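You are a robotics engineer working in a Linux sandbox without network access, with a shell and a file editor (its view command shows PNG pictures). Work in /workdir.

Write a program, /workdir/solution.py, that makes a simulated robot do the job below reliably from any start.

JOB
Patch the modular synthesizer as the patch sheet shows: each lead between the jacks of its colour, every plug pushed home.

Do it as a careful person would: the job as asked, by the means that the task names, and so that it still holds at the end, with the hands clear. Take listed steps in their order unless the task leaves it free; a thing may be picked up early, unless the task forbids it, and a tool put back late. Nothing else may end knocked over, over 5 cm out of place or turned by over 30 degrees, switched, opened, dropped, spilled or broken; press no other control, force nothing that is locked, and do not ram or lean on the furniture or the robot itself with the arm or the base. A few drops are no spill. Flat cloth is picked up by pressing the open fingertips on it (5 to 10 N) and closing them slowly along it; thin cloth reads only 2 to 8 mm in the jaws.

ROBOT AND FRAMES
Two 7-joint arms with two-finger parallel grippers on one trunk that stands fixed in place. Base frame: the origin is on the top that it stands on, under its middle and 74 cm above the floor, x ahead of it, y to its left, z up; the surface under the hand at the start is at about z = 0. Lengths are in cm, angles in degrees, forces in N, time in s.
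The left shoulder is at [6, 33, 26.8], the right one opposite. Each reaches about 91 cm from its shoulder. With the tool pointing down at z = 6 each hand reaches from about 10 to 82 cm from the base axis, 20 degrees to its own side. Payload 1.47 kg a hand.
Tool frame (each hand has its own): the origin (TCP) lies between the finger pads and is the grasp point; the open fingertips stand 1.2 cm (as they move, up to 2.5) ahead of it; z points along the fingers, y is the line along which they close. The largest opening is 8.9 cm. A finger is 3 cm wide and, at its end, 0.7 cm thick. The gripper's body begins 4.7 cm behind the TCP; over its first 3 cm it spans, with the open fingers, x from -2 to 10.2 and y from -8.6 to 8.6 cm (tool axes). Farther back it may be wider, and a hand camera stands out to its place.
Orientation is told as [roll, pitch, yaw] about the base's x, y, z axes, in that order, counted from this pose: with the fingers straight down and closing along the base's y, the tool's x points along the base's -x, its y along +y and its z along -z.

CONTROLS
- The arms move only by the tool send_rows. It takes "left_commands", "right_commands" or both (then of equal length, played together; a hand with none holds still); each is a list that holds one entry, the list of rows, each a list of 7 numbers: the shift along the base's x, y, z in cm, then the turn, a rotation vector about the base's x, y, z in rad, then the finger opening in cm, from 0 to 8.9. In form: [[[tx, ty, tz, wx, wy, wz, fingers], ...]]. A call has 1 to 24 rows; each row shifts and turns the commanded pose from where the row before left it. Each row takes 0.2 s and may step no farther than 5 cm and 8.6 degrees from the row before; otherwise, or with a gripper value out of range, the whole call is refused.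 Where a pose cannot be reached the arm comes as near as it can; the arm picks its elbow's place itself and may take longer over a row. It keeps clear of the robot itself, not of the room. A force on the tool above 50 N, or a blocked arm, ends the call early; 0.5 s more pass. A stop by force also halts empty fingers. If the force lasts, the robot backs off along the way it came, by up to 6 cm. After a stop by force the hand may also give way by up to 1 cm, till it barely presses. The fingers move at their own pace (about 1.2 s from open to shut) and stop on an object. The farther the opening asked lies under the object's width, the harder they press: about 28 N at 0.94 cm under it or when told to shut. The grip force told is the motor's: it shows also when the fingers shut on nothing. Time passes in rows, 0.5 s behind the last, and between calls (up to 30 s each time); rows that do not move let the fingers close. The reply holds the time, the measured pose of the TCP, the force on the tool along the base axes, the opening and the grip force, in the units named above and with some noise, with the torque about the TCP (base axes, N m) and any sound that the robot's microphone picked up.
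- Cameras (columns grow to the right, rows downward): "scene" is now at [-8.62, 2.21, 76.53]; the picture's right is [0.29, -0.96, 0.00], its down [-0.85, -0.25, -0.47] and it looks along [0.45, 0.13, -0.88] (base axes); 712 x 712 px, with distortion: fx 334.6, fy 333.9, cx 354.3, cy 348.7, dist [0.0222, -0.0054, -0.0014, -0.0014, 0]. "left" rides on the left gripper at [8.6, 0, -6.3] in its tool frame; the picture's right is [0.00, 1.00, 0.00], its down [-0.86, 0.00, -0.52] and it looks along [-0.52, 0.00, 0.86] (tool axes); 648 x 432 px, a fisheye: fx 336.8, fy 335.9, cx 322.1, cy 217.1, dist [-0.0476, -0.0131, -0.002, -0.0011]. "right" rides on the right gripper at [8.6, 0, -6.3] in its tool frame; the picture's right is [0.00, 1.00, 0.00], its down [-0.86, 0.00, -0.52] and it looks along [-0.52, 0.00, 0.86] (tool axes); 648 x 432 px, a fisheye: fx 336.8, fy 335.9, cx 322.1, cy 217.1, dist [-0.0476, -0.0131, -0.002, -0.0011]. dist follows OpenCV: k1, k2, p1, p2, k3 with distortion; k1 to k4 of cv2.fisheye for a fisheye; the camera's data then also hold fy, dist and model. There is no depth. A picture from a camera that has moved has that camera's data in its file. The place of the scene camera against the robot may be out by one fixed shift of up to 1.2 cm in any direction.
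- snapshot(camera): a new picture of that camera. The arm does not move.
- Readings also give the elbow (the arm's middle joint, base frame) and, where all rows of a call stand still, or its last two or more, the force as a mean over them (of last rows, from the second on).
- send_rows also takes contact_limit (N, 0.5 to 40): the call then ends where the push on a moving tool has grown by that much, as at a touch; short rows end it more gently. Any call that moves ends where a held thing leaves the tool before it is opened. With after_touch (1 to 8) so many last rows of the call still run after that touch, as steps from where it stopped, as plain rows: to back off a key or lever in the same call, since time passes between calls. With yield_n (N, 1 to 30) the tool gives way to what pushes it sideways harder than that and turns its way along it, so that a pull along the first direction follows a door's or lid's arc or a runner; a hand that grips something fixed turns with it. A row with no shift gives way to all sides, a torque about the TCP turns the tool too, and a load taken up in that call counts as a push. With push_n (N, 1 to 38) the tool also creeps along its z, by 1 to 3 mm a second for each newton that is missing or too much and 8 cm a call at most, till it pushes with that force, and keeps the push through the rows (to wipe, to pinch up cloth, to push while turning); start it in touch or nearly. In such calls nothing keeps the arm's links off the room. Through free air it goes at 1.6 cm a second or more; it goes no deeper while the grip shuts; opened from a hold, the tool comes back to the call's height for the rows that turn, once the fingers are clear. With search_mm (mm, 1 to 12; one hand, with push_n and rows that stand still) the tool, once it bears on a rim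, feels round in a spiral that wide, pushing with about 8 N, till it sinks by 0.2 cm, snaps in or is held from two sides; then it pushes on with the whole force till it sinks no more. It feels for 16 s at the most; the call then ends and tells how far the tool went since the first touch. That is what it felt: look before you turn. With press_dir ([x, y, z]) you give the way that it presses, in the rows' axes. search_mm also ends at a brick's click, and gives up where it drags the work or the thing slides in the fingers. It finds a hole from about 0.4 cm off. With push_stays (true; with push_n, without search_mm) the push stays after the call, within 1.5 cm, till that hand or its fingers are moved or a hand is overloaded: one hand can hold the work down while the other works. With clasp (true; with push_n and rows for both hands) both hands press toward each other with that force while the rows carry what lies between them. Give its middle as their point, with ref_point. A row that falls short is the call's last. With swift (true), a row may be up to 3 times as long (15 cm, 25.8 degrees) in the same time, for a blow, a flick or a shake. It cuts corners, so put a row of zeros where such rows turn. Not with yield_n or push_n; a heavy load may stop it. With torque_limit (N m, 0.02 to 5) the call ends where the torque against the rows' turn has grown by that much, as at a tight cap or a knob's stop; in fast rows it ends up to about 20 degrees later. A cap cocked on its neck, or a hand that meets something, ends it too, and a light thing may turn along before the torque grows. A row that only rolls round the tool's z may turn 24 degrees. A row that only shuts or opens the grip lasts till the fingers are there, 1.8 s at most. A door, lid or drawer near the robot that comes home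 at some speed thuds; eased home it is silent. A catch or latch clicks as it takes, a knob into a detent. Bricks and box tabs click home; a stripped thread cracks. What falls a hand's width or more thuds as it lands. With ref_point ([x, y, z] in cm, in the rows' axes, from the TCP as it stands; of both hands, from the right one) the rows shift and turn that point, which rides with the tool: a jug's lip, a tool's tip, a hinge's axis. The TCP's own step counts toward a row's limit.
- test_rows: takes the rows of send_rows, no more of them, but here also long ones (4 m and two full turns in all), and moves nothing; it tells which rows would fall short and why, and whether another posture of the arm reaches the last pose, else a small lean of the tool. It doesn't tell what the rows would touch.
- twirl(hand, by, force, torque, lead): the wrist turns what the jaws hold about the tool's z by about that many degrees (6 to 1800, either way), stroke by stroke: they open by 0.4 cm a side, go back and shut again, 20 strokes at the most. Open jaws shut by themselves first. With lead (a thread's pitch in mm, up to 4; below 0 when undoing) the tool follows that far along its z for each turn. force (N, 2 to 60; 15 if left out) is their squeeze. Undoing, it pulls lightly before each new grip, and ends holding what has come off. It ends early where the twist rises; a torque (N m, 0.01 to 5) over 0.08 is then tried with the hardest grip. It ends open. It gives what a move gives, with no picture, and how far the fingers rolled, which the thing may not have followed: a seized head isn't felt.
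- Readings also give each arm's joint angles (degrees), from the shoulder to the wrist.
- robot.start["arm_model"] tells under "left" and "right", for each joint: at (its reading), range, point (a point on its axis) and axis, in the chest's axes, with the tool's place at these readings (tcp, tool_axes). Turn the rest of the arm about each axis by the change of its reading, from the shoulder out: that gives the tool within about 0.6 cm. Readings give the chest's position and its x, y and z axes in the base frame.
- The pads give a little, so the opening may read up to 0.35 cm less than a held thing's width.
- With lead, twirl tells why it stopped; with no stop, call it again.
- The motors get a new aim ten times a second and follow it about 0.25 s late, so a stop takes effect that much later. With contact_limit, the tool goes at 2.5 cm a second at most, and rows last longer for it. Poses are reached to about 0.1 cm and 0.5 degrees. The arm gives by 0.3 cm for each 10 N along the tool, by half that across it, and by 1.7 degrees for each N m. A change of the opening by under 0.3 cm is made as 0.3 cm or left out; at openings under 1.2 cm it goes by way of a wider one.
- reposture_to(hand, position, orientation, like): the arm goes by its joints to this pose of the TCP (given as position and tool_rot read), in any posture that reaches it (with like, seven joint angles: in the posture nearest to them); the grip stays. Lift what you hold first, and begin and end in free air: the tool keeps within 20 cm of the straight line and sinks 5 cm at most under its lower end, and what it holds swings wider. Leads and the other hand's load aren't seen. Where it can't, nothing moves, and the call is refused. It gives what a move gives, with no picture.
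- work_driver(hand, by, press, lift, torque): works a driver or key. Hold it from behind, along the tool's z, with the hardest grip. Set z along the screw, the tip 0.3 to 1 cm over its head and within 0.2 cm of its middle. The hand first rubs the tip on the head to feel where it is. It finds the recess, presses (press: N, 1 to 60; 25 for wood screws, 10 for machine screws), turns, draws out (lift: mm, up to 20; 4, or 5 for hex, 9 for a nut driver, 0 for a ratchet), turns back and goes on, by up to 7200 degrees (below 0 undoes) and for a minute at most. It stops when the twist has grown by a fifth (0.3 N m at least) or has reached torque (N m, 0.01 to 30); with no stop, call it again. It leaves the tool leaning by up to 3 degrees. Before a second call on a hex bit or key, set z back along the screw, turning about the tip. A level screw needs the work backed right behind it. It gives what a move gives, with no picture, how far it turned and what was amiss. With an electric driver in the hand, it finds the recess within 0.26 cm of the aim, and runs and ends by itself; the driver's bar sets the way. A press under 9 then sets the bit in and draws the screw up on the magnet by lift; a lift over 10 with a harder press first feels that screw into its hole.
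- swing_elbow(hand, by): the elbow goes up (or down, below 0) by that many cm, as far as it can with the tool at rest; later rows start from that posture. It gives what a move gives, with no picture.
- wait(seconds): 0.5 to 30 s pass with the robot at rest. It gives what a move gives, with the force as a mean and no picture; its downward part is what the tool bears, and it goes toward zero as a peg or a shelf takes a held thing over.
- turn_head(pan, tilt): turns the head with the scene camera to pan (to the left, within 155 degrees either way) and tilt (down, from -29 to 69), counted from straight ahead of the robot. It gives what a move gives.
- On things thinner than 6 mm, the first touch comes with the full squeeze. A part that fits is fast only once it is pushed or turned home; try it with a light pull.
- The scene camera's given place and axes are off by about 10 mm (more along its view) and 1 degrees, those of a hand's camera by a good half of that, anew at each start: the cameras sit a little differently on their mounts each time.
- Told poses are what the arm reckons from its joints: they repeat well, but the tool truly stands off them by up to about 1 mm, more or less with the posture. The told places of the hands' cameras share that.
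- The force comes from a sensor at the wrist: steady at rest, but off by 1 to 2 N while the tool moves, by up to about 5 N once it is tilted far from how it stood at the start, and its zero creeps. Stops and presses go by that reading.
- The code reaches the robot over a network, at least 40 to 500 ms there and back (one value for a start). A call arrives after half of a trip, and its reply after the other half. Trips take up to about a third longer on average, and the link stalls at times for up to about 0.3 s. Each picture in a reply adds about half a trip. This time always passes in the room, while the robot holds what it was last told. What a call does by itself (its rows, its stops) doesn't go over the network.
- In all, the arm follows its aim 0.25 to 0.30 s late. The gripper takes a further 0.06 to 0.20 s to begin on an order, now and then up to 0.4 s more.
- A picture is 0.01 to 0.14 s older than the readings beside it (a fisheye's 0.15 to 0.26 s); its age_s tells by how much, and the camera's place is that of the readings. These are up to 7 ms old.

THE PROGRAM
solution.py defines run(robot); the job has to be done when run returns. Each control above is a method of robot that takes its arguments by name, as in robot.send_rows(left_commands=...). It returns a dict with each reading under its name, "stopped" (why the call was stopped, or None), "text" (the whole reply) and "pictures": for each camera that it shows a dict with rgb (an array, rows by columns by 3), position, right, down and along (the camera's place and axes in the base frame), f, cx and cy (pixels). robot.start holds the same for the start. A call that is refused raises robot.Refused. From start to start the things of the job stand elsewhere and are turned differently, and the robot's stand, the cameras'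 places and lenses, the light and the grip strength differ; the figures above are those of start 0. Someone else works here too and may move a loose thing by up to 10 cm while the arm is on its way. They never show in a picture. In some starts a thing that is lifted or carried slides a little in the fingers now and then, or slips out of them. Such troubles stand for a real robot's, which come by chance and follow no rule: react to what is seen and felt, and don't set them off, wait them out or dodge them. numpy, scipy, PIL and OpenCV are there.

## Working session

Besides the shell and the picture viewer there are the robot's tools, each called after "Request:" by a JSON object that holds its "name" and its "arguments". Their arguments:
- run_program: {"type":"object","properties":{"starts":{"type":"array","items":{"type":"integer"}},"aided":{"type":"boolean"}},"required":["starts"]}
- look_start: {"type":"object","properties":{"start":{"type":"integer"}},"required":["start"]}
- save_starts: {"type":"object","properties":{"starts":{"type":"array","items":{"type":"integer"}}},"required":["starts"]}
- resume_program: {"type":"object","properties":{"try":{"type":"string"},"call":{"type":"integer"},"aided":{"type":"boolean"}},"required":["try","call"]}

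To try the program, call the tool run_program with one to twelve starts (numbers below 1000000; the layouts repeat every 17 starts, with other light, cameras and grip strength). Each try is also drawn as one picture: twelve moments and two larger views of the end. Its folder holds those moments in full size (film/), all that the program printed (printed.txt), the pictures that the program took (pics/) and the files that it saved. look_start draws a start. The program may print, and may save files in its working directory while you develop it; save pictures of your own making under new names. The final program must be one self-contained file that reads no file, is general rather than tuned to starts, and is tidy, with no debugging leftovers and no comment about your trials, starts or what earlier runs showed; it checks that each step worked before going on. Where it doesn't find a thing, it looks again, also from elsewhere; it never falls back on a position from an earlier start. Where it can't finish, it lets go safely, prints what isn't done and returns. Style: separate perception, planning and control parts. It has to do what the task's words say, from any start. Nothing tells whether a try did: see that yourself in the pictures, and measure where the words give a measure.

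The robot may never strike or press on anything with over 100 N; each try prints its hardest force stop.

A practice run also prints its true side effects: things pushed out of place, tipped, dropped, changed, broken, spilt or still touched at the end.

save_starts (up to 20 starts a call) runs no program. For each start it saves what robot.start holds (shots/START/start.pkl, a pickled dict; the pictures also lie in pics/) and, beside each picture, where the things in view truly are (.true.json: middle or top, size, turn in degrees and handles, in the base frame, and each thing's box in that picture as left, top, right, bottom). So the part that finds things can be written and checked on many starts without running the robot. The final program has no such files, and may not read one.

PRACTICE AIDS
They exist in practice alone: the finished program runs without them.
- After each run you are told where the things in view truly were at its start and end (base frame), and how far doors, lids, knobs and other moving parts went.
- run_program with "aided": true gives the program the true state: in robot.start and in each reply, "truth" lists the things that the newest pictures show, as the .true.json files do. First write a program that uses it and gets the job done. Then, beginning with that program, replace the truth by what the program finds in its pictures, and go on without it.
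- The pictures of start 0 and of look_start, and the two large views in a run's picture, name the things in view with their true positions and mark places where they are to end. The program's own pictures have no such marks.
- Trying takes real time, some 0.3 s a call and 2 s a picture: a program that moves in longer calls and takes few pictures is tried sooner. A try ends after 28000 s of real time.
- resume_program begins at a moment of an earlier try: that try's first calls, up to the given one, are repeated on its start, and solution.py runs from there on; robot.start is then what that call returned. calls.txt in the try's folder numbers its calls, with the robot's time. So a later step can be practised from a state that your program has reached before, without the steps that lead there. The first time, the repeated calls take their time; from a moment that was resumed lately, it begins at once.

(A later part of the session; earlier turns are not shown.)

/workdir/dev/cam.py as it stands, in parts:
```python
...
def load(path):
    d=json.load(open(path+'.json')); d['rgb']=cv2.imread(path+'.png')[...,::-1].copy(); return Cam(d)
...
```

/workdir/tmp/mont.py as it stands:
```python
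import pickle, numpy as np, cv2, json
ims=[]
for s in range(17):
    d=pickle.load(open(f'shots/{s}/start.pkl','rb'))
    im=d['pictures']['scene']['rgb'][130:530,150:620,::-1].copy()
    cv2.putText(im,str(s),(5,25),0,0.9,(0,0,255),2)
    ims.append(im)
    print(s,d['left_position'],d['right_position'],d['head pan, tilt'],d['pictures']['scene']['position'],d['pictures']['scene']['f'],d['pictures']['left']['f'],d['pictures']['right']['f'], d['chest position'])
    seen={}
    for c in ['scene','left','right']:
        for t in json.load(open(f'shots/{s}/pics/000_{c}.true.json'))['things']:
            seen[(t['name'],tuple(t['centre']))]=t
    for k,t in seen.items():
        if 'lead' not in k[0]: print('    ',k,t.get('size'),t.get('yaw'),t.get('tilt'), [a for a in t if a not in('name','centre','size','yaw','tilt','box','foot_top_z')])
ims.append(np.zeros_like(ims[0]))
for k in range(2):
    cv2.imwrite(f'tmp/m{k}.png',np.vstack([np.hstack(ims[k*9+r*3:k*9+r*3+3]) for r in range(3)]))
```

Request:
{"name": "run_program", "arguments": {"starts": [136,137,138,139,140,141,142,143,144,145,146,147], "aided": true}}

```text
start 136: the program ran to its end; ended at 187 s after 97 calls; force stops 0; side effects: none; picture: runs/040_start136/film.png
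truly, at the start (base frame, cm): red patch lead middle [30.4, 55.4, 0.8]; red plug middle [20.7, 57.5, 1.1], turned -90.0 degrees; red plug middle [20.7, 53.5, 1.1], turned -90.0 degrees; yellow patch lead middle [30.4, 47.5, 0.8]; yellow plug middle [20.7, 49.5, 1.1], turned -90.0 degrees; yellow plug middle [20.7, 45.5, 1.1], turned -90.0 degrees; green patch lead middle [29.2, -3.7, 0.8]; green plug middle [19.4, -1.9, 1.1], turned -89.0 degrees; green plug middle [19.5, -5.9, 1.1], turned -89.0 degrees; blue patch lead middle [29.3, -11.7, 0.8]; blue plug middle [19.6, -9.9, 1.1], turned -89.0 degrees; blue plug middle [19.7, -13.9, 1.1], turned -89.0 degrees; purple patch lead middle [29.5, -19.6, 0.8]; purple plug middle [19.8, -17.9, 1.1], turned -89.0 degrees; purple plug middle [19.9, -21.9, 1.1], turned -89.0 degrees; teal t-shirt middle [32.3, 73.2, 4.8], its own corners (two of the hem, then the upper outer ends) [[33.1, 63.8, 0.7], [30.4, 74.2, 0.6], [45.2, 65.1, 1.6], [26.3, 66.3, 0.5]], the middle of its top edge [35.5, 84.2, 0.9], 12% lying open
truly, at the end (base frame, cm): green patch lead middle [29.2, -3.7, 0.8]; green plug middle [19.4, -1.9, 1.1], turned -89.0 degrees; green plug middle [19.5, -5.9, 1.1], turned -89.0 degrees; blue patch lead middle [29.3, -11.7, 0.8]; blue plug middle [19.6, -9.9, 1.1], turned -89.0 degrees; blue plug middle [19.7, -13.9, 1.1], turned -89.0 degrees; purple patch lead middle [19.3, 11.3, 6.3]; purple plug middle [22.6, 8.5, 6.5], turned 61.0 degrees; purple plug middle [22.4, 14.1, 6.5], turned -176.0 degrees; teal t-shirt middle [32.3, 73.2, 4.8], its own corners (two of the hem, then the upper outer ends) [[33.1, 63.8, 0.7], [30.4, 74.2, 0.6], [45.2, 65.1, 1.6], [26.3, 66.3, 0.5]], the middle of its top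 edge [35.5, 84.2, 0.9], 12% lying open; orange polishing cloth middle [31.1, -38.5, 1.7], its own corners [[24.6, -32.3, 0.1], [22.1, -39.9, 0.6], [39.2, -40.6, 0.1], [35.6, -29.4, 0.1]], 26% lying open; t-shirt basket middle [34.5, 74.0, 4.3], turned 0.0 degrees; wide lead tray middle [27.0, -11.7, 0.5], turned -89.0 degrees
faults {'purple': 'carry_b'} leads ['purple']
  [inject] purple carry_b call 45
  [injected drop] left [  25.09   18.7    19.95 -144.5   -33.  ] call 47
  [width after] 0.0
Mishap: the plug slipped out of the left hand
RESULT {'purple': True}
cpu 18.9 t 187.3

start 137: the program ran to its end; ended at 393 s after 193 calls; force stops 0; side effects: synth yellow lead is still touched; picture: runs/040_start137/film.png
truly, at the start (base frame, cm): red patch lead middle [26.5, 65.7, 0.8]; red plug middle [16.7, 67.4, 1.1], turned -88.0 degrees; red plug middle [16.8, 63.4, 1.1], turned -88.0 degrees; yellow patch lead middle [26.8, 57.8, 0.8]; yellow plug middle [17.0, 59.4, 1.1], turned -88.0 degrees; yellow plug middle [17.1, 55.4, 1.1], turned -88.0 degrees; green patch lead middle [24.5, 6.0, 0.8]; green plug middle [14.6, 7.5, 1.1], turned -87.0 degrees; green plug middle [14.8, 3.5, 1.1], turned -87.0 degrees; blue patch lead middle [24.8, -1.9, 0.8]; blue plug middle [15.0, -0.5, 1.1], turned -87.0 degrees; blue plug middle [15.3, -4.5, 1.1], turned -87.0 degrees; purple patch lead middle [25.3, -9.9, 0.8]; purple plug middle [15.5, -8.5, 1.1], turned -87.0 degrees; purple plug middle [15.7, -12.4, 1.1], turned -87.0 degrees; teal t-shirt middle [27.3, 83.2, 4.8], its own corners (two of the hem, then the upper outer ends) [[28.1, 73.8, 0.7], [25.4, 84.2, 0.6], [40.2, 75.1, 1.6], [21.3, 76.3, 0.5]], the middle of its top edge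 [30.5, 94.2, 0.9], 12% lying open
truly, at the end (base frame, cm): red patch lead middle [16.6, 43.7, 7.8]; red plug middle [22.1, 46.5, 6.5], turned -29.0 degrees; red plug middle [17.5, 35.7, 6.4], turned 65.0 degrees; yellow patch lead middle [15.9, 37.4, 10.6]; yellow plug middle [18.1, 46.8, 6.4], turned 114.0 degrees; yellow plug middle [21.2, 29.9, 6.4], turned -95.0 degrees; green patch lead middle [24.5, 6.0, 0.8]; green plug middle [14.6, 7.5, 1.1], turned -87.0 degrees; green plug middle [14.8, 3.5, 1.1], turned -87.0 degrees; blue patch lead middle [24.8, -1.9, 0.8]; blue plug middle [15.0, -0.5, 1.1], turned -87.0 degrees; blue plug middle [15.3, -4.5, 1.1], turned -87.0 degrees; purple patch lead middle [25.3, -9.9, 0.8]; purple plug middle [15.5, -8.5, 1.1], turned -87.0 degrees; purple plug middle [15.7, -12.4, 1.1], turned -87.0 degrees; teal t-shirt middle [27.3, 83.2, 4.8], its own corners (two of the hem, then the upper outer ends) [[28.1, 73.8, 0.7], [25.4, 84.2, 0.6], [40.2, 75.1, 1.6], [21.3, 76.3, 0.5]], the middle of its top edge [30.5, 94.2, 0.9], 12% lying open
faults {'red': 'second'} leads ['yellow', 'red']
  [inject] red second call 127
  [injected drop] left [  24.11   46.89   15.69 -165.    -30.1 ] call 130
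  [width after] 0.0
Mishap: the plug slipped out of the left hand
Mishap: the right hand cannot get at the free red plug
RESULT {'yellow': True, 'red': True}
cpu 35.5 t 393.1

start 138: the program ran to its end; ended at 351 s after 193 calls; force stops 0; side effects: synth yellow lead is still touched; picture: runs/040_start138/film.png
truly, at the start (base frame, cm): red patch lead middle [25.4, 65.5, 0.8]; red plug middle [15.6, 67.5, 1.1], turned -90.0 degrees; red plug middle [15.6, 63.5, 1.1], turned -90.0 degrees; yellow patch lead middle [25.4, 57.5, 0.8]; yellow plug middle [15.6, 59.5, 1.1], turned -90.0 degrees; yellow plug middle [15.6, 55.5, 1.1], turned -90.0 degrees; green patch lead middle [22.5, 6.6, 0.8]; green plug middle [12.7, 8.2, 1.1], turned -87.0 degrees; green plug middle [12.9, 4.2, 1.1], turned -87.0 degrees; blue patch lead middle [22.9, -1.4, 0.8]; blue plug middle [13.1, 0.2, 1.1], turned -87.0 degrees; blue plug middle [13.3, -3.8, 1.1], turned -87.0 degrees; purple patch lead middle [23.3, -9.3, 0.8]; purple plug middle [13.5, -7.8, 1.1], turned -87.0 degrees; purple plug middle [13.6, -11.8, 1.1], turned -87.0 degrees; orange polishing cloth middle [26.1, -28.4, 1.7], its own corners [[19.7, -22.3, 0.1], [17.1, -29.9, 0.6], [34.2, -30.6, 0.1], [30.6, -19.4, 0.1]], 26% lying open
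truly, at the end (base frame, cm): red patch lead middle [16.5, 44.9, 8.3]; red plug middle [20.1, 47.2, 6.5], turned -21.0 degrees; red plug middle [16.3, 36.0, 6.4], turned 61.0 degrees; yellow patch lead middle [15.7, 38.4, 8.0]; yellow plug middle [16.1, 47.1, 6.5], turned 113.0 degrees; yellow plug middle [20.4, 30.5, 6.4], turned -94.0 degrees; green patch lead middle [22.5, 6.6, 0.8]; green plug middle [12.7, 8.2, 1.1], turned -87.0 degrees; green plug middle [12.9, 4.2, 1.1], turned -87.0 degrees; blue patch lead middle [22.9, -1.4, 0.8]; blue plug middle [13.1, 0.2, 1.1], turned -87.0 degrees; blue plug middle [13.3, -3.8, 1.1], turned -87.0 degrees; purple patch lead middle [23.3, -9.3, 0.8]; purple plug middle [13.5, -7.8, 1.1], turned -87.0 degrees; purple plug middle [13.6, -11.8, 1.1], turned -87.0 degrees; teal t-shirt middle [27.2, 83.2, 4.8], its own corners (two of the hem, then the upper outer ends) [[28.1, 73.8, 0.7], [25.3, 84.2, 0.6], [40.2, 75.1, 1.6], [21.3, 76.3, 0.5]], the middle of its top edge [30.5, 94.2, 0.9], 12% lying open
faults {'red': 'second'} leads ['yellow', 'red']
  [inject] red second call 125
  [injected drop] left [  22.18   47.47   13.97 -165.    -29.8 ] call 128
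  [width after] 0.0
Mishap: the plug slipped out of the left hand
Mishap: the right hand cannot get at the free red plug
RESULT {'yellow': True, 'red': True}
cpu 35.7 t 351.1

start 139: the program ran to its end; ended at 276 s after 132 calls; force stops 0; side effects: none; picture: runs/040_start139/film.png
truly, at the start (base frame, cm): red patch lead middle [37.7, 60.9, 0.8]; red plug middle [27.8, 62.5, 1.1], turned -87.0 degrees; red plug middle [28.0, 58.5, 1.1], turned -87.0 degrees; yellow patch lead middle [38.0, 52.9, 0.8]; yellow plug middle [28.2, 54.5, 1.1], turned -87.0 degrees; yellow plug middle [28.4, 50.5, 1.1], turned -87.0 degrees; green patch lead middle [35.4, 1.5, 0.8]; green plug middle [25.7, 3.5, 1.1], turned -90.0 degrees; green plug middle [25.6, -0.5, 1.1], turned -90.0 degrees; blue patch lead middle [35.4, -6.5, 0.8]; blue plug middle [25.6, -4.5, 1.1], turned -90.0 degrees; blue plug middle [25.6, -8.5, 1.1], turned -90.0 degrees; purple patch lead middle [35.4, -14.5, 0.8]; purple plug middle [25.6, -12.5, 1.1], turned -90.0 degrees; purple plug middle [25.6, -16.5, 1.1], turned -90.0 degrees; modular synthesizer middle [30.8, 26.9, 3.3], turned -93.0 degrees
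truly, at the end (base frame, cm): red patch lead middle [25.3, 36.7, 7.4]; red plug middle [26.1, 30.0, 6.4], turned -42.0 degrees; red plug middle [30.8, 40.8, 6.4], turned 135.0 degrees; yellow patch lead middle [37.7, 53.2, 0.8]; yellow plug middle [27.7, 55.1, 1.1], turned -88.0 degrees; yellow plug middle [28.3, 50.5, 1.1], turned -88.0 degrees; green patch lead middle [35.4, 1.5, 0.8]; green plug middle [25.7, 3.5, 1.1], turned -90.0 degrees; green plug middle [25.6, -0.5, 1.1], turned -90.0 degrees; blue patch lead middle [35.4, -6.5, 0.8]; blue plug middle [25.6, -4.5, 1.1], turned -90.0 degrees; blue plug middle [25.6, -8.5, 1.1], turned -90.0 degrees; purple patch lead middle [35.4, -14.5, 0.8]; purple plug middle [25.6, -12.5, 1.1], turned -90.0 degrees; purple plug middle [25.6, -16.5, 1.1], turned -90.0 degrees; teal t-shirt middle [37.3, 78.2, 4.8], its own corners (two of the hem, then the upper outer ends) [[38.1, 68.8, 0.7], [35.4, 79.2, 0.6], [50.2, 70.1, 1.6], [31.3, 71.3, 0.5]], the middle of its top edge [40.5, 89.2, 0.9], 12% lying open
faults {'red': 'lift'} leads ['red']
  [inject] red lift call 39
  [injected drop] left [ 30.31  58.51  39.06 -78.4   12.  ] call 41
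  [width after] 0.0
Mishap: the plug slipped out of the left hand
Mishap: the left hand cannot get at the free red plug
RESULT {'red': True}
cpu 33.9 t 276.3

start 140: the program ran to its end; ended at 373 s after 188 calls; force stops 0; side effects: synth yellow lead is still touched; picture: runs/040_start140/film.png
truly, at the start (base frame, cm): red patch lead middle [25.4, 55.5, 0.8]; red plug middle [15.7, 57.5, 1.1], turned -90.0 degrees; red plug middle [15.7, 53.5, 1.1], turned -90.0 degrees; yellow patch lead middle [25.4, 47.5, 0.8]; yellow plug middle [15.7, 49.5, 1.1], turned -90.0 degrees; yellow plug middle [15.7, 45.5, 1.1], turned -90.0 degrees; green patch lead middle [24.9, -3.3, 0.8]; green plug middle [15.1, -1.6, 1.1], turned -88.0 degrees; green plug middle [15.2, -5.6, 1.1], turned -88.0 degrees; blue patch lead middle [25.1, -11.3, 0.8]; blue plug middle [15.4, -9.6, 1.1], turned -88.0 degrees; blue plug middle [15.5, -13.6, 1.1], turned -88.0 degrees; purple patch lead middle [25.4, -19.3, 0.8]; purple plug middle [15.6, -17.6, 1.1], turned -88.0 degrees; purple plug middle [15.7, -21.6, 1.1], turned -88.0 degrees; teal t-shirt middle [27.3, 73.2, 4.8], its own corners (two of the hem, then the upper outer ends) [[28.1, 63.8, 0.7], [25.4, 74.2, 0.6], [40.2, 65.1, 1.6], [21.3, 66.3, 0.5]], the middle of its top edge [30.5, 84.2, 0.9], 12% lying open
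truly, at the end (base frame, cm): red patch lead middle [25.4, 55.5, 0.8]; red plug middle [15.7, 57.5, 1.1], turned -90.0 degrees; red plug middle [15.7, 53.5, 1.1], turned -90.0 degrees; yellow patch lead middle [15.9, 28.7, 9.4]; yellow plug middle [21.5, 19.7, 6.4], turned 66.0 degrees; yellow plug middle [18.6, 36.6, 6.4], turned -82.0 degrees; green patch lead middle [24.9, -3.3, 0.8]; green plug middle [15.1, -1.6, 1.1], turned -88.0 degrees; green plug middle [15.2, -5.6, 1.1], turned -88.0 degrees; blue patch lead middle [15.4, 13.6, 7.1]; blue plug middle [20.7, 8.7, 6.4], turned 82.0 degrees; blue plug middle [17.5, 20.0, 6.4], turned -176.0 degrees; purple patch lead middle [25.4, -19.3, 0.8]; purple plug middle [15.6, -17.6, 1.1], turned -88.0 degrees; purple plug middle [15.7, -21.6, 1.1], turned -88.0 degrees; teal t-shirt middle [27.3, 73.2, 4.8], its own corners (two of the hem, then the upper outer ends) [[28.1, 63.8, 0.7], [25.4, 74.2, 0.6], [40.2, 65.1, 1.6], [21.3, 66.3, 0.5]], the middle of its top edge [30.5, 84.2, 0.9], 12% lying open
faults {'yellow': 'second'} leads ['blue', 'yellow']
  [inject] yellow second call 120
  [injected drop] left [  20.68   36.77   13.47 -164.9   -29.8 ] call 123
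  [width after] 0.0
Mishap: the plug slipped out of the left hand
Mishap: the right hand cannot get at the free yellow plug
RESULT {'blue': True, 'yellow': True}
cpu 35.1 t 372.8

start 141: the program ran to its end; ended at 254 s after 129 calls; force stops 0; side effects: none; picture: runs/040_start141/film.png
truly, at the start (base frame, cm): red patch lead middle [25.4, 60.5, 0.8]; red plug middle [15.7, 62.5, 1.1], turned -90.0 degrees; red plug middle [15.7, 58.5, 1.1], turned -90.0 degrees; yellow patch lead middle [25.4, 52.5, 0.8]; yellow plug middle [15.7, 54.5, 1.1], turned -90.0 degrees; yellow plug middle [15.7, 50.5, 1.1], turned -90.0 degrees; green patch lead middle [25.4, 1.5, 0.8]; green plug middle [15.7, 3.5, 1.1], turned -90.0 degrees; green plug middle [15.6, -0.5, 1.1], turned -90.0 degrees; blue patch lead middle [25.4, -6.5, 0.8]; blue plug middle [15.6, -4.5, 1.1], turned -90.0 degrees; blue plug middle [15.6, -8.5, 1.1], turned -90.0 degrees; purple patch lead middle [25.4, -14.5, 0.8]; purple plug middle [15.6, -12.5, 1.1], turned -90.0 degrees; purple plug middle [15.6, -16.5, 1.1], turned -90.0 degrees; teal t-shirt middle [27.3, 78.2, 4.8], its own corners (two of the hem, then the upper outer ends) [[28.1, 68.8, 0.7], [25.4, 79.2, 0.6], [40.2, 70.1, 1.6], [21.3, 71.3, 0.5]], the middle of its top edge [30.5, 89.2, 0.9], 12% lying open
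truly, at the end (base frame, cm): red patch lead middle [25.4, 60.5, 0.8]; red plug middle [15.7, 62.5, 1.1], turned -90.0 degrees; red plug middle [15.7, 58.5, 1.1], turned -90.0 degrees; yellow patch lead middle [25.4, 52.5, 0.8]; yellow plug middle [15.7, 54.5, 1.1], turned -90.0 degrees; yellow plug middle [15.7, 50.5, 1.1], turned -90.0 degrees; green patch lead middle [17.9, 23.9, 7.5]; green plug middle [22.9, 18.5, 6.4], turned 64.0 degrees; green plug middle [22.4, 29.6, 6.4], turned 96.0 degrees; blue patch lead middle [25.4, -6.6, 0.8]; blue plug middle [15.7, -4.5, 1.1], turned -91.0 degrees; blue plug middle [15.6, -8.5, 1.1], turned -90.0 degrees; purple patch lead middle [25.4, -14.5, 0.8]; purple plug middle [15.6, -12.5, 1.1], turned -90.0 degrees; purple plug middle [15.6, -16.5, 1.1], turned -90.0 degrees; teal t-shirt middle [27.3, 78.2, 4.8], its own corners (two of the hem, then the upper outer ends) [[28.1, 68.8, 0.7], [25.4, 79.2, 0.6], [40.2, 70.1, 1.6], [21.3, 71.3, 0.5]], the middle of its top edge [30.5, 89.2, 0.9], 12% lying open
faults {'green': 'hung'} leads ['green']
  [inject] green hung call 38
  [injected drop] right [  32.95   -6.24   46.43 -200.1     0.1 ] call 38
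  [width after] 0.0
Mishap: the plug slipped out of the right hand
Mishap: the left hand cannot get at the free green plug
Mishap: the right hand cannot get at the free green plug
RESULT {'green': True}
cpu 27.3 t 253.8

start 142: the program ran to its end; ended at 372 s after 176 calls; force stops 0; side effects: none; picture: runs/040_start142/film.png
truly, at the start (base frame, cm): red patch lead middle [27.0, 65.7, 0.8]; red plug middle [17.2, 67.4, 1.1], turned -88.0 degrees; red plug middle [17.3, 63.4, 1.1], turned -88.0 degrees; yellow patch lead middle [27.2, 57.8, 0.8]; yellow plug middle [17.4, 59.4, 1.1], turned -88.0 degrees; yellow plug middle [17.6, 55.4, 1.1], turned -88.0 degrees; green patch lead middle [25.4, 6.5, 0.8]; green plug middle [15.6, 8.5, 1.1], turned -90.0 degrees; green plug middle [15.6, 4.5, 1.1], turned -90.0 degrees; blue patch lead middle [25.4, -1.5, 0.8]; blue plug middle [15.6, 0.5, 1.1], turned -90.0 degrees; blue plug middle [15.6, -3.5, 1.1], turned -90.0 degrees; purple patch lead middle [25.4, -9.5, 0.8]; purple plug middle [15.6, -7.5, 1.1], turned -90.0 degrees; purple plug middle [15.6, -11.5, 1.1], turned -90.0 degrees; patch sheet middle [53.0, 26.2, 13.3], turned -92.0 degrees
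truly, at the end (base frame, cm): yellow plug middle [17.6, 55.4, 1.1], turned -88.0 degrees; green patch lead middle [25.4, 6.5, 0.8]; green plug middle [15.6, 8.5, 1.1], turned -90.0 degrees; green plug middle [15.6, 4.5, 1.1], turned -90.0 degrees; blue patch lead middle [16.1, 24.1, 8.1]; blue plug middle [17.0, 27.8, 6.5], turned 77.0 degrees; blue plug middle [21.3, 16.8, 6.4], turned 131.0 degrees; purple patch lead middle [13.9, 19.1, 6.4]; purple plug middle [17.3, 16.7, 6.4], turned 77.0 degrees; purple plug middle [17.2, 22.2, 6.4], turned -177.0 degrees; teal t-shirt middle [27.2, 83.2, 4.8], its own corners (two of the hem, then the upper outer ends) [[28.1, 73.8, 0.7], [25.3, 84.2, 0.6], [40.2, 75.1, 1.6], [21.3, 76.3, 0.5]], the middle of its top edge [30.5, 94.2, 0.9], 12% lying open; orange polishing cloth middle [26.1, -28.4, 1.7], its own corners [[19.7, -22.3, 0.1], [17.1, -29.9, 0.6], [34.2, -30.6, 0.1], [30.6, -19.4, 0.1]], 26% lying open; t-shirt basket middle [29.5, 84.0, 4.3], turned 0.0 degrees; narrow lead tray middle [24.7, 61.7, 0.5], turned -88.0 degrees
faults {'blue': 'second'} leads ['purple', 'blue']
  [inject] blue second call 113
  [injected drop] left [  18.66   27.62   12.31 -165.    -33.4 ] call 116
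  [width after] 0.0
Mishap: the plug slipped out of the left hand
Mishap: the right hand cannot get at the free blue plug
RESULT {'purple': True, 'blue': True}
cpu 29.0 t 371.8

start 143: the program ran to its end; ended at 337 s after 188 calls; force stops 0; side effects: none; picture: runs/040_start143/film.png
truly, at the start (base frame, cm): red patch lead middle [29.6, 60.7, 0.8]; red plug middle [19.8, 62.5, 1.1], turned -89.0 degrees; red plug middle [19.9, 58.5, 1.1], turned -89.0 degrees; yellow patch lead middle [29.7, 52.7, 0.8]; yellow plug middle [20.0, 54.5, 1.1], turned -89.0 degrees; yellow plug middle [20.1, 50.5, 1.1], turned -89.0 degrees; green patch lead middle [30.4, 1.5, 0.8]; green plug middle [20.7, 3.5, 1.1], turned -90.0 degrees; green plug middle [20.6, -0.5, 1.1], turned -90.0 degrees; blue patch lead middle [30.4, -6.5, 0.8]; blue plug middle [20.6, -4.5, 1.1], turned -90.0 degrees; blue plug middle [20.6, -8.5, 1.1], turned -90.0 degrees; purple patch lead middle [30.4, -14.5, 0.8]; purple plug middle [20.6, -12.5, 1.1], turned -90.0 degrees; purple plug middle [20.6, -16.5, 1.1], turned -90.0 degrees; patch sheet middle [56.5, 19.8, 13.3], turned -95.0 degrees
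truly, at the end (base frame, cm): red patch lead middle [19.1, 37.3, 7.3]; red plug middle [24.5, 41.0, 6.4], turned -31.0 degrees; red plug middle [20.8, 29.8, 6.4], turned 66.0 degrees; yellow patch lead middle [19.5, 31.5, 7.8]; yellow plug middle [20.5, 40.9, 6.4], turned 106.0 degrees; yellow plug middle [25.0, 24.3, 6.4], turned -95.0 degrees; green patch lead middle [30.4, 1.5, 0.8]; green plug middle [20.7, 3.5, 1.1], turned -90.0 degrees; green plug middle [20.6, -0.5, 1.1], turned -90.0 degrees; blue patch lead middle [30.4, -6.5, 0.8]; blue plug middle [20.6, -4.5, 1.1], turned -90.0 degrees; blue plug middle [20.6, -8.5, 1.1], turned -90.0 degrees; purple patch lead middle [30.4, -14.5, 0.8]; purple plug middle [20.6, -12.5, 1.1], turned -90.0 degrees; purple plug middle [20.6, -16.5, 1.1], turned -90.0 degrees; teal t-shirt middle [32.3, 78.2, 4.8], its own corners (two of the hem, then the upper outer ends) [[33.1, 68.8, 0.7], [30.4, 79.2, 0.6], [45.2, 70.1, 1.6], [26.3, 71.3, 0.5]], the middle of its top edge [35.5, 89.2, 0.9], 12% lying open
faults {'red': 'second'} leads ['yellow', 'red']
  [inject] red second call 120
  [injected drop] left [  26.44   41.14   13.47 -165.1   -30.1 ] call 123
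  [width after] 0.0
Mishap: the plug slipped out of the left hand
Mishap: the right hand cannot get at the free red plug
RESULT {'yellow': True, 'red': True}
cpu 34.6 t 337.2

start 144: the program ran to its end; ended at 215 s after 94 calls; force stops 0; side effects: none; picture: runs/040_start144/film.png
truly, at the start (base frame, cm): red patch lead middle [30.4, 60.4, 0.8]; red plug middle [20.7, 62.5, 1.1], turned -90.0 degrees; red plug middle [20.7, 58.5, 1.1], turned -90.0 degrees; yellow patch lead middle [30.4, 52.5, 0.8]; yellow plug middle [20.7, 54.5, 1.1], turned -90.0 degrees; yellow plug middle [20.7, 50.5, 1.1], turned -90.0 degrees; green patch lead middle [30.4, 1.5, 0.8]; green plug middle [20.7, 3.5, 1.1], turned -90.0 degrees; green plug middle [20.6, -0.5, 1.1], turned -90.0 degrees; blue patch lead middle [30.4, -6.5, 0.8]; blue plug middle [20.6, -4.5, 1.1], turned -90.0 degrees; blue plug middle [20.6, -8.5, 1.1], turned -90.0 degrees; purple patch lead middle [30.4, -14.5, 0.8]; purple plug middle [20.6, -12.5, 1.1], turned -90.0 degrees; purple plug middle [20.6, -16.5, 1.1], turned -90.0 degrees; patch sheet middle [55.1, 20.6, 13.3], turned -82.0 degrees
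truly, at the end (base frame, cm): red patch lead middle [30.4, 60.4, 0.8]; red plug middle [20.7, 62.5, 1.1], turned -90.0 degrees; red plug middle [20.7, 58.5, 1.1], turned -90.0 degrees; yellow patch lead middle [27.7, -11.4, 3.0]; yellow plug middle [31.0, -6.2, 1.3], turned -132.0 degrees; yellow plug middle [28.4, -3.2, 1.3], turned 171.0 degrees; green patch lead middle [30.4, 1.5, 0.8]; green plug middle [20.7, 3.5, 1.1], turned -90.0 degrees; green plug middle [20.6, -0.5, 1.1], turned -90.0 degrees; blue patch lead middle [30.3, -6.6, 0.8]; blue plug middle [20.6, -4.5, 1.1], turned -90.0 degrees; blue plug middle [20.6, -8.5, 1.1], turned -90.0 degrees; purple patch lead middle [30.4, -14.5, 0.8]; purple plug middle [20.6, -12.5, 1.1], turned -90.0 degrees; purple plug middle [20.6, -16.5, 1.1], turned -90.0 degrees; teal t-shirt middle [32.3, 78.2, 4.8], its own corners (two of the hem, then the upper outer ends) [[33.1, 68.8, 0.7], [30.4, 79.2, 0.6], [45.2, 70.1, 1.6], [26.3, 71.3, 0.5]], the middle of its top edge [35.5, 89.2, 0.9], 12% lying open
faults {'yellow': 'hung'} leads ['yellow']
  [inject] yellow hung call 42
  [injected drop] left [  33.1    -6.63   46.55 -200.2    -0.2 ] call 42
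  [width after] 0.0
Mishap: the plug slipped out of the left hand
Mishap: the yellow lead lies out of reach
Mishap: the yellow lead lies out of reach
Mishap: the yellow lead lies out of reach
Mishap: the yellow lead lies out of reach
RESULT {'yellow': False}
cpu 47.2 t 214.9

start 145: the program ran to its end; ended at 232 s after 124 calls; force stops 0; side effects: none; picture: runs/040_start145/film.png
truly, at the start (base frame, cm): red patch lead middle [35.4, 60.4, 0.8]; red plug middle [25.7, 62.5, 1.1], turned -90.0 degrees; red plug middle [25.7, 58.5, 1.1], turned -90.0 degrees; yellow patch lead middle [35.4, 52.5, 0.8]; yellow plug middle [25.7, 54.5, 1.1], turned -90.0 degrees; yellow plug middle [25.7, 50.5, 1.1], turned -90.0 degrees; green patch lead middle [35.5, -0.9, 0.8]; green plug middle [26.1, 2.4, 1.1], turned -98.0 degrees; green plug middle [25.5, -1.5, 1.1], turned -98.0 degrees; blue patch lead middle [34.3, -8.8, 0.8]; blue plug middle [25.0, -5.5, 1.1], turned -98.0 degrees; blue plug middle [24.4, -9.5, 1.1], turned -98.0 degrees; purple patch lead middle [33.2, -16.7, 0.8]; purple plug middle [23.9, -13.4, 1.1], turned -98.0 degrees; purple plug middle [23.3, -17.4, 1.1], turned -98.0 degrees; wide lead tray middle [32.0, -8.5, 0.5], turned -98.0 degrees
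truly, at the end (base frame, cm): red patch lead middle [35.4, 60.4, 0.8]; green patch lead middle [35.5, -0.9, 0.8]; green plug middle [26.1, 2.4, 1.1], turned -98.0 degrees; green plug middle [25.5, -1.5, 1.1], turned -98.0 degrees; blue patch lead middle [34.3, -8.8, 0.8]; blue plug middle [25.0, -5.5, 1.1], turned -98.0 degrees; blue plug middle [24.4, -9.5, 1.1], turned -98.0 degrees; purple patch lead middle [23.4, 17.2, 6.4]; purple plug middle [26.5, 18.6, 6.4], turned 77.0 degrees; purple plug middle [25.9, 13.1, 6.4], turned 134.0 degrees; teal t-shirt middle [37.3, 78.2, 4.8], its own corners (two of the hem, then the upper outer ends) [[38.1, 68.8, 0.7], [35.4, 79.2, 0.6], [50.2, 70.1, 1.6], [31.3, 71.3, 0.5]], the middle of its top edge [40.5, 89.2, 0.9], 12% lying open; orange polishing cloth middle [36.1, -33.5, 1.7], its own corners [[29.6, -27.3, 0.1], [27.1, -34.9, 0.6], [44.2, -35.6, 0.1], [40.6, -24.4, 0.1]], 26% lying open; t-shirt basket middle [39.5, 79.0, 4.3], turned 0.0 degrees; narrow lead tray middle [33.0, 56.5, 0.5], turned -90.0 degrees; wide lead tray middle [32.0, -8.5, 0.5], turned -98.0 degrees
faults {'purple': 'second'} leads ['purple']
  [inject] purple second call 61
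  [injected drop] left [  27.96   19.85   17.26 -163.8   -33.  ] call 62
  [width after] 0.0
Mishap: the plug slipped out of the left hand
Mishap: the right hand cannot get at the free purple plug
RESULT {'purple': True}
cpu 25.1 t 232.0

start 146: the program ran to its end; ended at 349 s after 175 calls; force stops 0; side effects: none; picture: runs/040_start146/film.png
truly, at the start (base frame, cm): red patch lead middle [35.4, 65.4, 0.8]; red plug middle [25.7, 67.5, 1.1], turned -90.0 degrees; red plug middle [25.7, 63.5, 1.1], turned -90.0 degrees; yellow patch lead middle [35.4, 57.5, 0.8]; yellow plug middle [25.7, 59.5, 1.1], turned -90.0 degrees; yellow plug middle [25.7, 55.5, 1.1], turned -90.0 degrees; green patch lead middle [35.4, 6.5, 0.8]; green plug middle [25.7, 8.5, 1.1], turned -90.0 degrees; green plug middle [25.7, 4.5, 1.1], turned -90.0 degrees; blue patch lead middle [35.4, -1.5, 0.8]; blue plug middle [25.6, 0.5, 1.1], turned -90.0 degrees; blue plug middle [25.6, -3.5, 1.1], turned -90.0 degrees; purple patch lead middle [35.4, -9.5, 0.8]; purple plug middle [25.6, -7.5, 1.1], turned -90.0 degrees; purple plug middle [25.6, -11.5, 1.1], turned -90.0 degrees; patch sheet middle [59.4, 27.5, 13.3], turned -97.0 degrees
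truly, at the end (base frame, cm): red patch lead middle [35.4, 65.4, 0.8]; red plug middle [25.7, 67.5, 1.1], turned -90.0 degrees; red plug middle [25.7, 63.5, 1.1], turned -90.0 degrees; yellow patch lead middle [24.7, 36.5, 8.0]; yellow plug middle [30.6, 27.9, 6.4], turned 64.0 degrees; yellow plug middle [26.2, 44.4, 6.4], turned -96.0 degrees; green patch lead middle [35.4, 6.5, 0.8]; green plug middle [25.7, 8.5, 1.1], turned -90.0 degrees; green plug middle [25.7, 4.5, 1.1], turned -90.0 degrees; blue patch lead middle [25.1, 21.5, 7.0]; blue plug middle [30.8, 16.8, 6.4], turned 76.0 degrees; blue plug middle [26.6, 27.8, 6.5], turned -173.0 degrees; purple patch lead middle [35.4, -9.5, 0.8]; purple plug middle [25.6, -7.5, 1.1], turned -90.0 degrees; purple plug middle [25.6, -11.5, 1.1], turned -90.0 degrees; orange polishing cloth middle [36.1, -28.5, 1.7], its own corners [[29.6, -22.3, 0.1], [27.1, -29.9, 0.6], [44.2, -30.6, 0.1], [40.6, -19.4, 0.1]], 26% lying open
faults {'yellow': 'second'} leads ['blue', 'yellow']
  [inject] yellow second call 118
  [injected drop] left [  28.29   44.43   12.23 -164.7   -30.3 ] call 121
  [width after] 0.0
Mishap: the plug slipped out of the left hand
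RESULT {'blue': True, 'yellow': True}
cpu 29.2 t 348.4

start 147: the program ran to its end; ended at 174 s after 97 calls; force stops 0; side effects: none; picture: runs/040_start147/film.png
truly, at the start (base frame, cm): red patch lead middle [30.7, 65.6, 0.8]; red plug middle [20.9, 67.3, 1.1], turned -88.0 degrees; red plug middle [21.0, 63.3, 1.1], turned -88.0 degrees; yellow patch lead middle [30.9, 57.7, 0.8]; yellow plug middle [21.2, 59.3, 1.1], turned -88.0 degrees; yellow plug middle [21.3, 55.3, 1.1], turned -88.0 degrees; green patch lead middle [29.9, 5.4, 0.8]; green plug middle [20.2, 7.8, 1.1], turned -92.0 degrees; green plug middle [20.0, 3.8, 1.1], turned -92.0 degrees; blue patch lead middle [29.5, -2.6, 0.8]; blue plug middle [19.9, -0.2, 1.1], turned -92.0 degrees; blue plug middle [19.8, -4.2, 1.1], turned -92.0 degrees; purple patch lead middle [29.3, -10.5, 0.8]; purple plug middle [19.6, -8.2, 1.1], turned -92.0 degrees; purple plug middle [19.5, -12.2, 1.1], turned -92.0 degrees; teal t-shirt middle [32.3, 83.2, 4.8], its own corners (two of the hem, then the upper outer ends) [[33.1, 73.8, 0.7], [30.4, 84.2, 0.6], [45.2, 75.1, 1.6], [26.3, 76.3, 0.5]], the middle of its top edge [35.5, 94.2, 0.9], 12% lying open
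truly, at the end (base frame, cm): red patch lead middle [30.7, 65.6, 0.8]; yellow plug middle [21.3, 55.3, 1.1], turned -88.0 degrees; green patch lead middle [29.9, 5.4, 0.8]; green plug middle [20.2, 7.8, 1.1], turned -92.0 degrees; green plug middle [20.0, 3.8, 1.1], turned -92.0 degrees; blue patch lead middle [19.8, 23.6, 6.8]; blue plug middle [24.6, 18.1, 6.4], turned 62.0 degrees; blue plug middle [22.0, 29.6, 6.4], turned 178.0 degrees; purple patch lead middle [29.3, -10.5, 0.8]; purple plug middle [19.6, -8.2, 1.1], turned -92.0 degrees; purple plug middle [19.5, -12.2, 1.1], turned -92.0 degrees; teal t-shirt middle [32.3, 83.2, 4.8], its own corners (two of the hem, then the upper outer ends) [[33.1, 73.8, 0.7], [30.4, 84.2, 0.6], [45.2, 75.1, 1.6], [26.3, 76.3, 0.5]], the middle of its top edge [35.5, 94.2, 0.9], 12% lying open; orange polishing cloth middle [31.1, -28.5, 1.7], its own corners [[24.6, -22.3, 0.1], [22.1, -29.9, 0.6], [39.2, -30.6, 0.1], [35.6, -19.4, 0.1]], 26% lying open; t-shirt basket middle [34.5, 84.0, 4.3], turned 0.0 degrees; narrow lead tray middle [28.4, 61.6, 0.5], turned -88.0 degrees
faults {'blue': 'carry_b'} leads ['blue']
  [inject] blue carry_b call 45
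  [injected drop] left [  26.4    32.12   20.02 -147.1   -32.7 ] call 46
  [width after] 0.0
Mishap: the plug slipped out of the left hand
RESULT {'blue': True}
cpu 22.0 t 173.8
```

```bash
cd /workdir; python dev/notes.py runs/040_start144 42 94 | cut -c1-240 | grep -v search_pose | head -50; ls runs/040_start144/pics/*.png | tail -20 | tr '\n' ' '
```

```text
44 58 t105+31 pick (,yellow) -> Mishap('the yellow lead lies out of reach')
44 58 t105+31 find_lead (,yellow) -> (Pl[58.64 44.44  1.05][-0.28  0.96  0.  ])
58 71 t136+27 pick (,yellow) -> Mishap('the yellow lead lies out of reach')
58 71 t136+27 find_lead (,yellow) -> (Pl[58.57 44.85  1.05][-0.28  0.96  0.  ],Pl[62.56 35.6   1.05][ 0.56 -0.83  0.  ])
71 79 t163+18 pick (,yellow) -> Mishap('the yellow lead lies out of reach')
71 79 t163+18 find_lead (,yellow) -> (Pl[58.52 44.88  1.05][-0.28  0.96  0.  ])
79 92 t182+26 pick (,yellow) -> Mishap('the yellow lead lies out of reach')
79 92 t182+26 find_lead (,yellow) -> (Pl[58.61 44.46  1.05][-0.28  0.96  0.  ])
runs/040_start144/pics/028_left.png runs/040_start144/pics/031_left.png runs/040_start144/pics/035_right.png runs/040_start144/pics/039_left.png runs/040_start144/pics/042_left.png runs/040_start144/pics/048_left.png runs/040_start144/pics/064_left.png runs/040_start144/pics/068_left.png runs/040_start144/pics/072_left.png runs/040_start144/pics/077_right.png runs/040_start144/pics/081_left.png runs/040_start144/pics/086_left.png runs/040_start144/pics/089_left.png runs/040_start144/pics/093_right.png runs/040_start144/pics/098_left.png runs/040_start144/pics/103_right.png runs/040_start144/pics/106_left.png runs/040_start144/pics/111_left.png runs/040_start144/pics/114_left.png runs/040_start144/pics/118_right.png 
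```

```bash
cd /workdir; cat dev/mont.py | head -20; python - <<'EOF'
import cv2,numpy as np
fs=['064_left','068_left','072_left','077_right','081_left','093_right']
ims=[cv2.imread(f'/workdir/runs/040_start144/pics/{f}.png') for f in fs]
cv2.imwrite('/workdir/tmp/m.png',np.vstack([np.hstack(ims[:2]),np.hstack(ims[2:4]),np.hstack(ims[4:])]))
EOF
python - <<'EOF'
import pickle
notes=pickle.load(open('/workdir/runs/040_start144/notes.pkl','rb'))
import numpy as np; np.set_printoptions(precision=1,suppress=True,linewidth=200)
for n in notes:
    if n['n0']>=44 and n['name'] in('view_from',): print(n['n0'],n['n1'],n['args'][1:],n.get('out'))
    if n['n0']>=44 and n['name']=='find_lying' and n['args'][1]=='yellow': print('    ',n['args'][2],n.get('out'))
EOF
```

```text
import sys,cv2,numpy as np
# mont.py out cols scale files...
out,cols,sc=sys.argv[1],int(sys.argv[2]),float(sys.argv[3])
ims=[]
for f in sys.argv[4:]:
    crop=None
    if '@' in f: f,c=f.split('@'); crop=list(map(int,c.split(',')))
    im=cv2.imread(f)
    if crop: im=im[crop[1]:crop[3],crop[0]:crop[2]]
    im=cv2.resize(im,None,fx=sc,fy=sc,interpolation=cv2.INTER_CUBIC if sc>1 else cv2.INTER_AREA)
    cv2.putText(im,f.split('/')[-1][:-4],(5,18),0,0.6,(0,255,255),2); ims.append(im)
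H=max(i.shape[0] for i in ims);W=max(i.shape[1] for i in ims)
ims=[np.pad(i,((0,H-i.shape[0]),(0,W-i.shape[1]),(0,0))) for i in ims]
while len(ims)%cols: ims.append(np.zeros_like(ims[0]))
cv2.imwrite(out,np.vstack([np.hstack(ims[i:i+cols]) for i in range(0,len(ims),cols)]))
44 48 ('left', array([32.6, 56.6, 20.2,  0. , 35. ])) View
     [22.7 56.4  5.2] []
48 51 ('left', array([ 43.6,  45.8,  20.2, -40. ,  35. ])) View
     [35.9 51.9  5.2] []
51 54 ('left', array([ 31.7,  28.1,  20.2, -60. ,  35. ])) View
     [26.5 36.5  5.2] []
54 58 ('right', array([ 40.4,  12.5,  20. , -90. ,  35. ])) View
     [40.1 22.1  5.2] [('Plug', array([58.6, 44.4,  1. ]), array([-0.3,  1. ,  0. ]))]
58 61 ('left', array([ 43.6,  45.8,  20.2, -40. ,  35. ])) View
     [35.9 51.9  5.2] []
61 65 ('left', array([ 31.7,  28.1,  20.2, -60. ,  35. ])) View
     [26.5 36.5  5.2] []
65 68 ('left', array([32.6, 56.6, 20.2,  0. , 35. ])) View
     [22.7 56.4  5.2] []
68 71 ('right', array([ 40.4,  12.5,  20. , -90. ,  35. ])) View
     [40.1 22.1  5.2] [('Plug', array([62.6, 35.6,  1. ]), array([ 0.6, -0.8,  0. ])), ('Plug', array([58.6, 44.9,  1. ]), array([-0.3,  1. ,  0. ]))]
71 75 ('left', array([ 31.7,  28.1,  20.2, -60. ,  35. ])) View
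     [26.5 36.5  5.2] []
75 79 ('right', array([ 40.4,  12.5,  20. , -90. ,  35. ])) View
     [40.1 22.1  5.2] [('Plug', array([58.5, 44.9,  1. ]), array([-0.3,  1. ,  0. ]))]
79 82 ('left', array([ 43.6,  45.8,  20.2, -40. ,  35. ])) View
     [35.9 51.9  5.2] []
82 86 ('left', array([ 31.7,  28.1,  20.2, -60. ,  35. ])) View
     [26.5 36.5  5.2] []
86 89 ('left', array([32.6, 56.6, 20.2,  0. , 35. ])) View
     [22.7 56.4  5.2] []
89 92 ('right', array([ 40.4,  12.5,  20. , -90. ,  35. ])) View
     [40.1 22.1  5.2] [('Plug', array([58.6, 44.5,  1. ]), array([-0.3,  1. ,  0. ]))]
```

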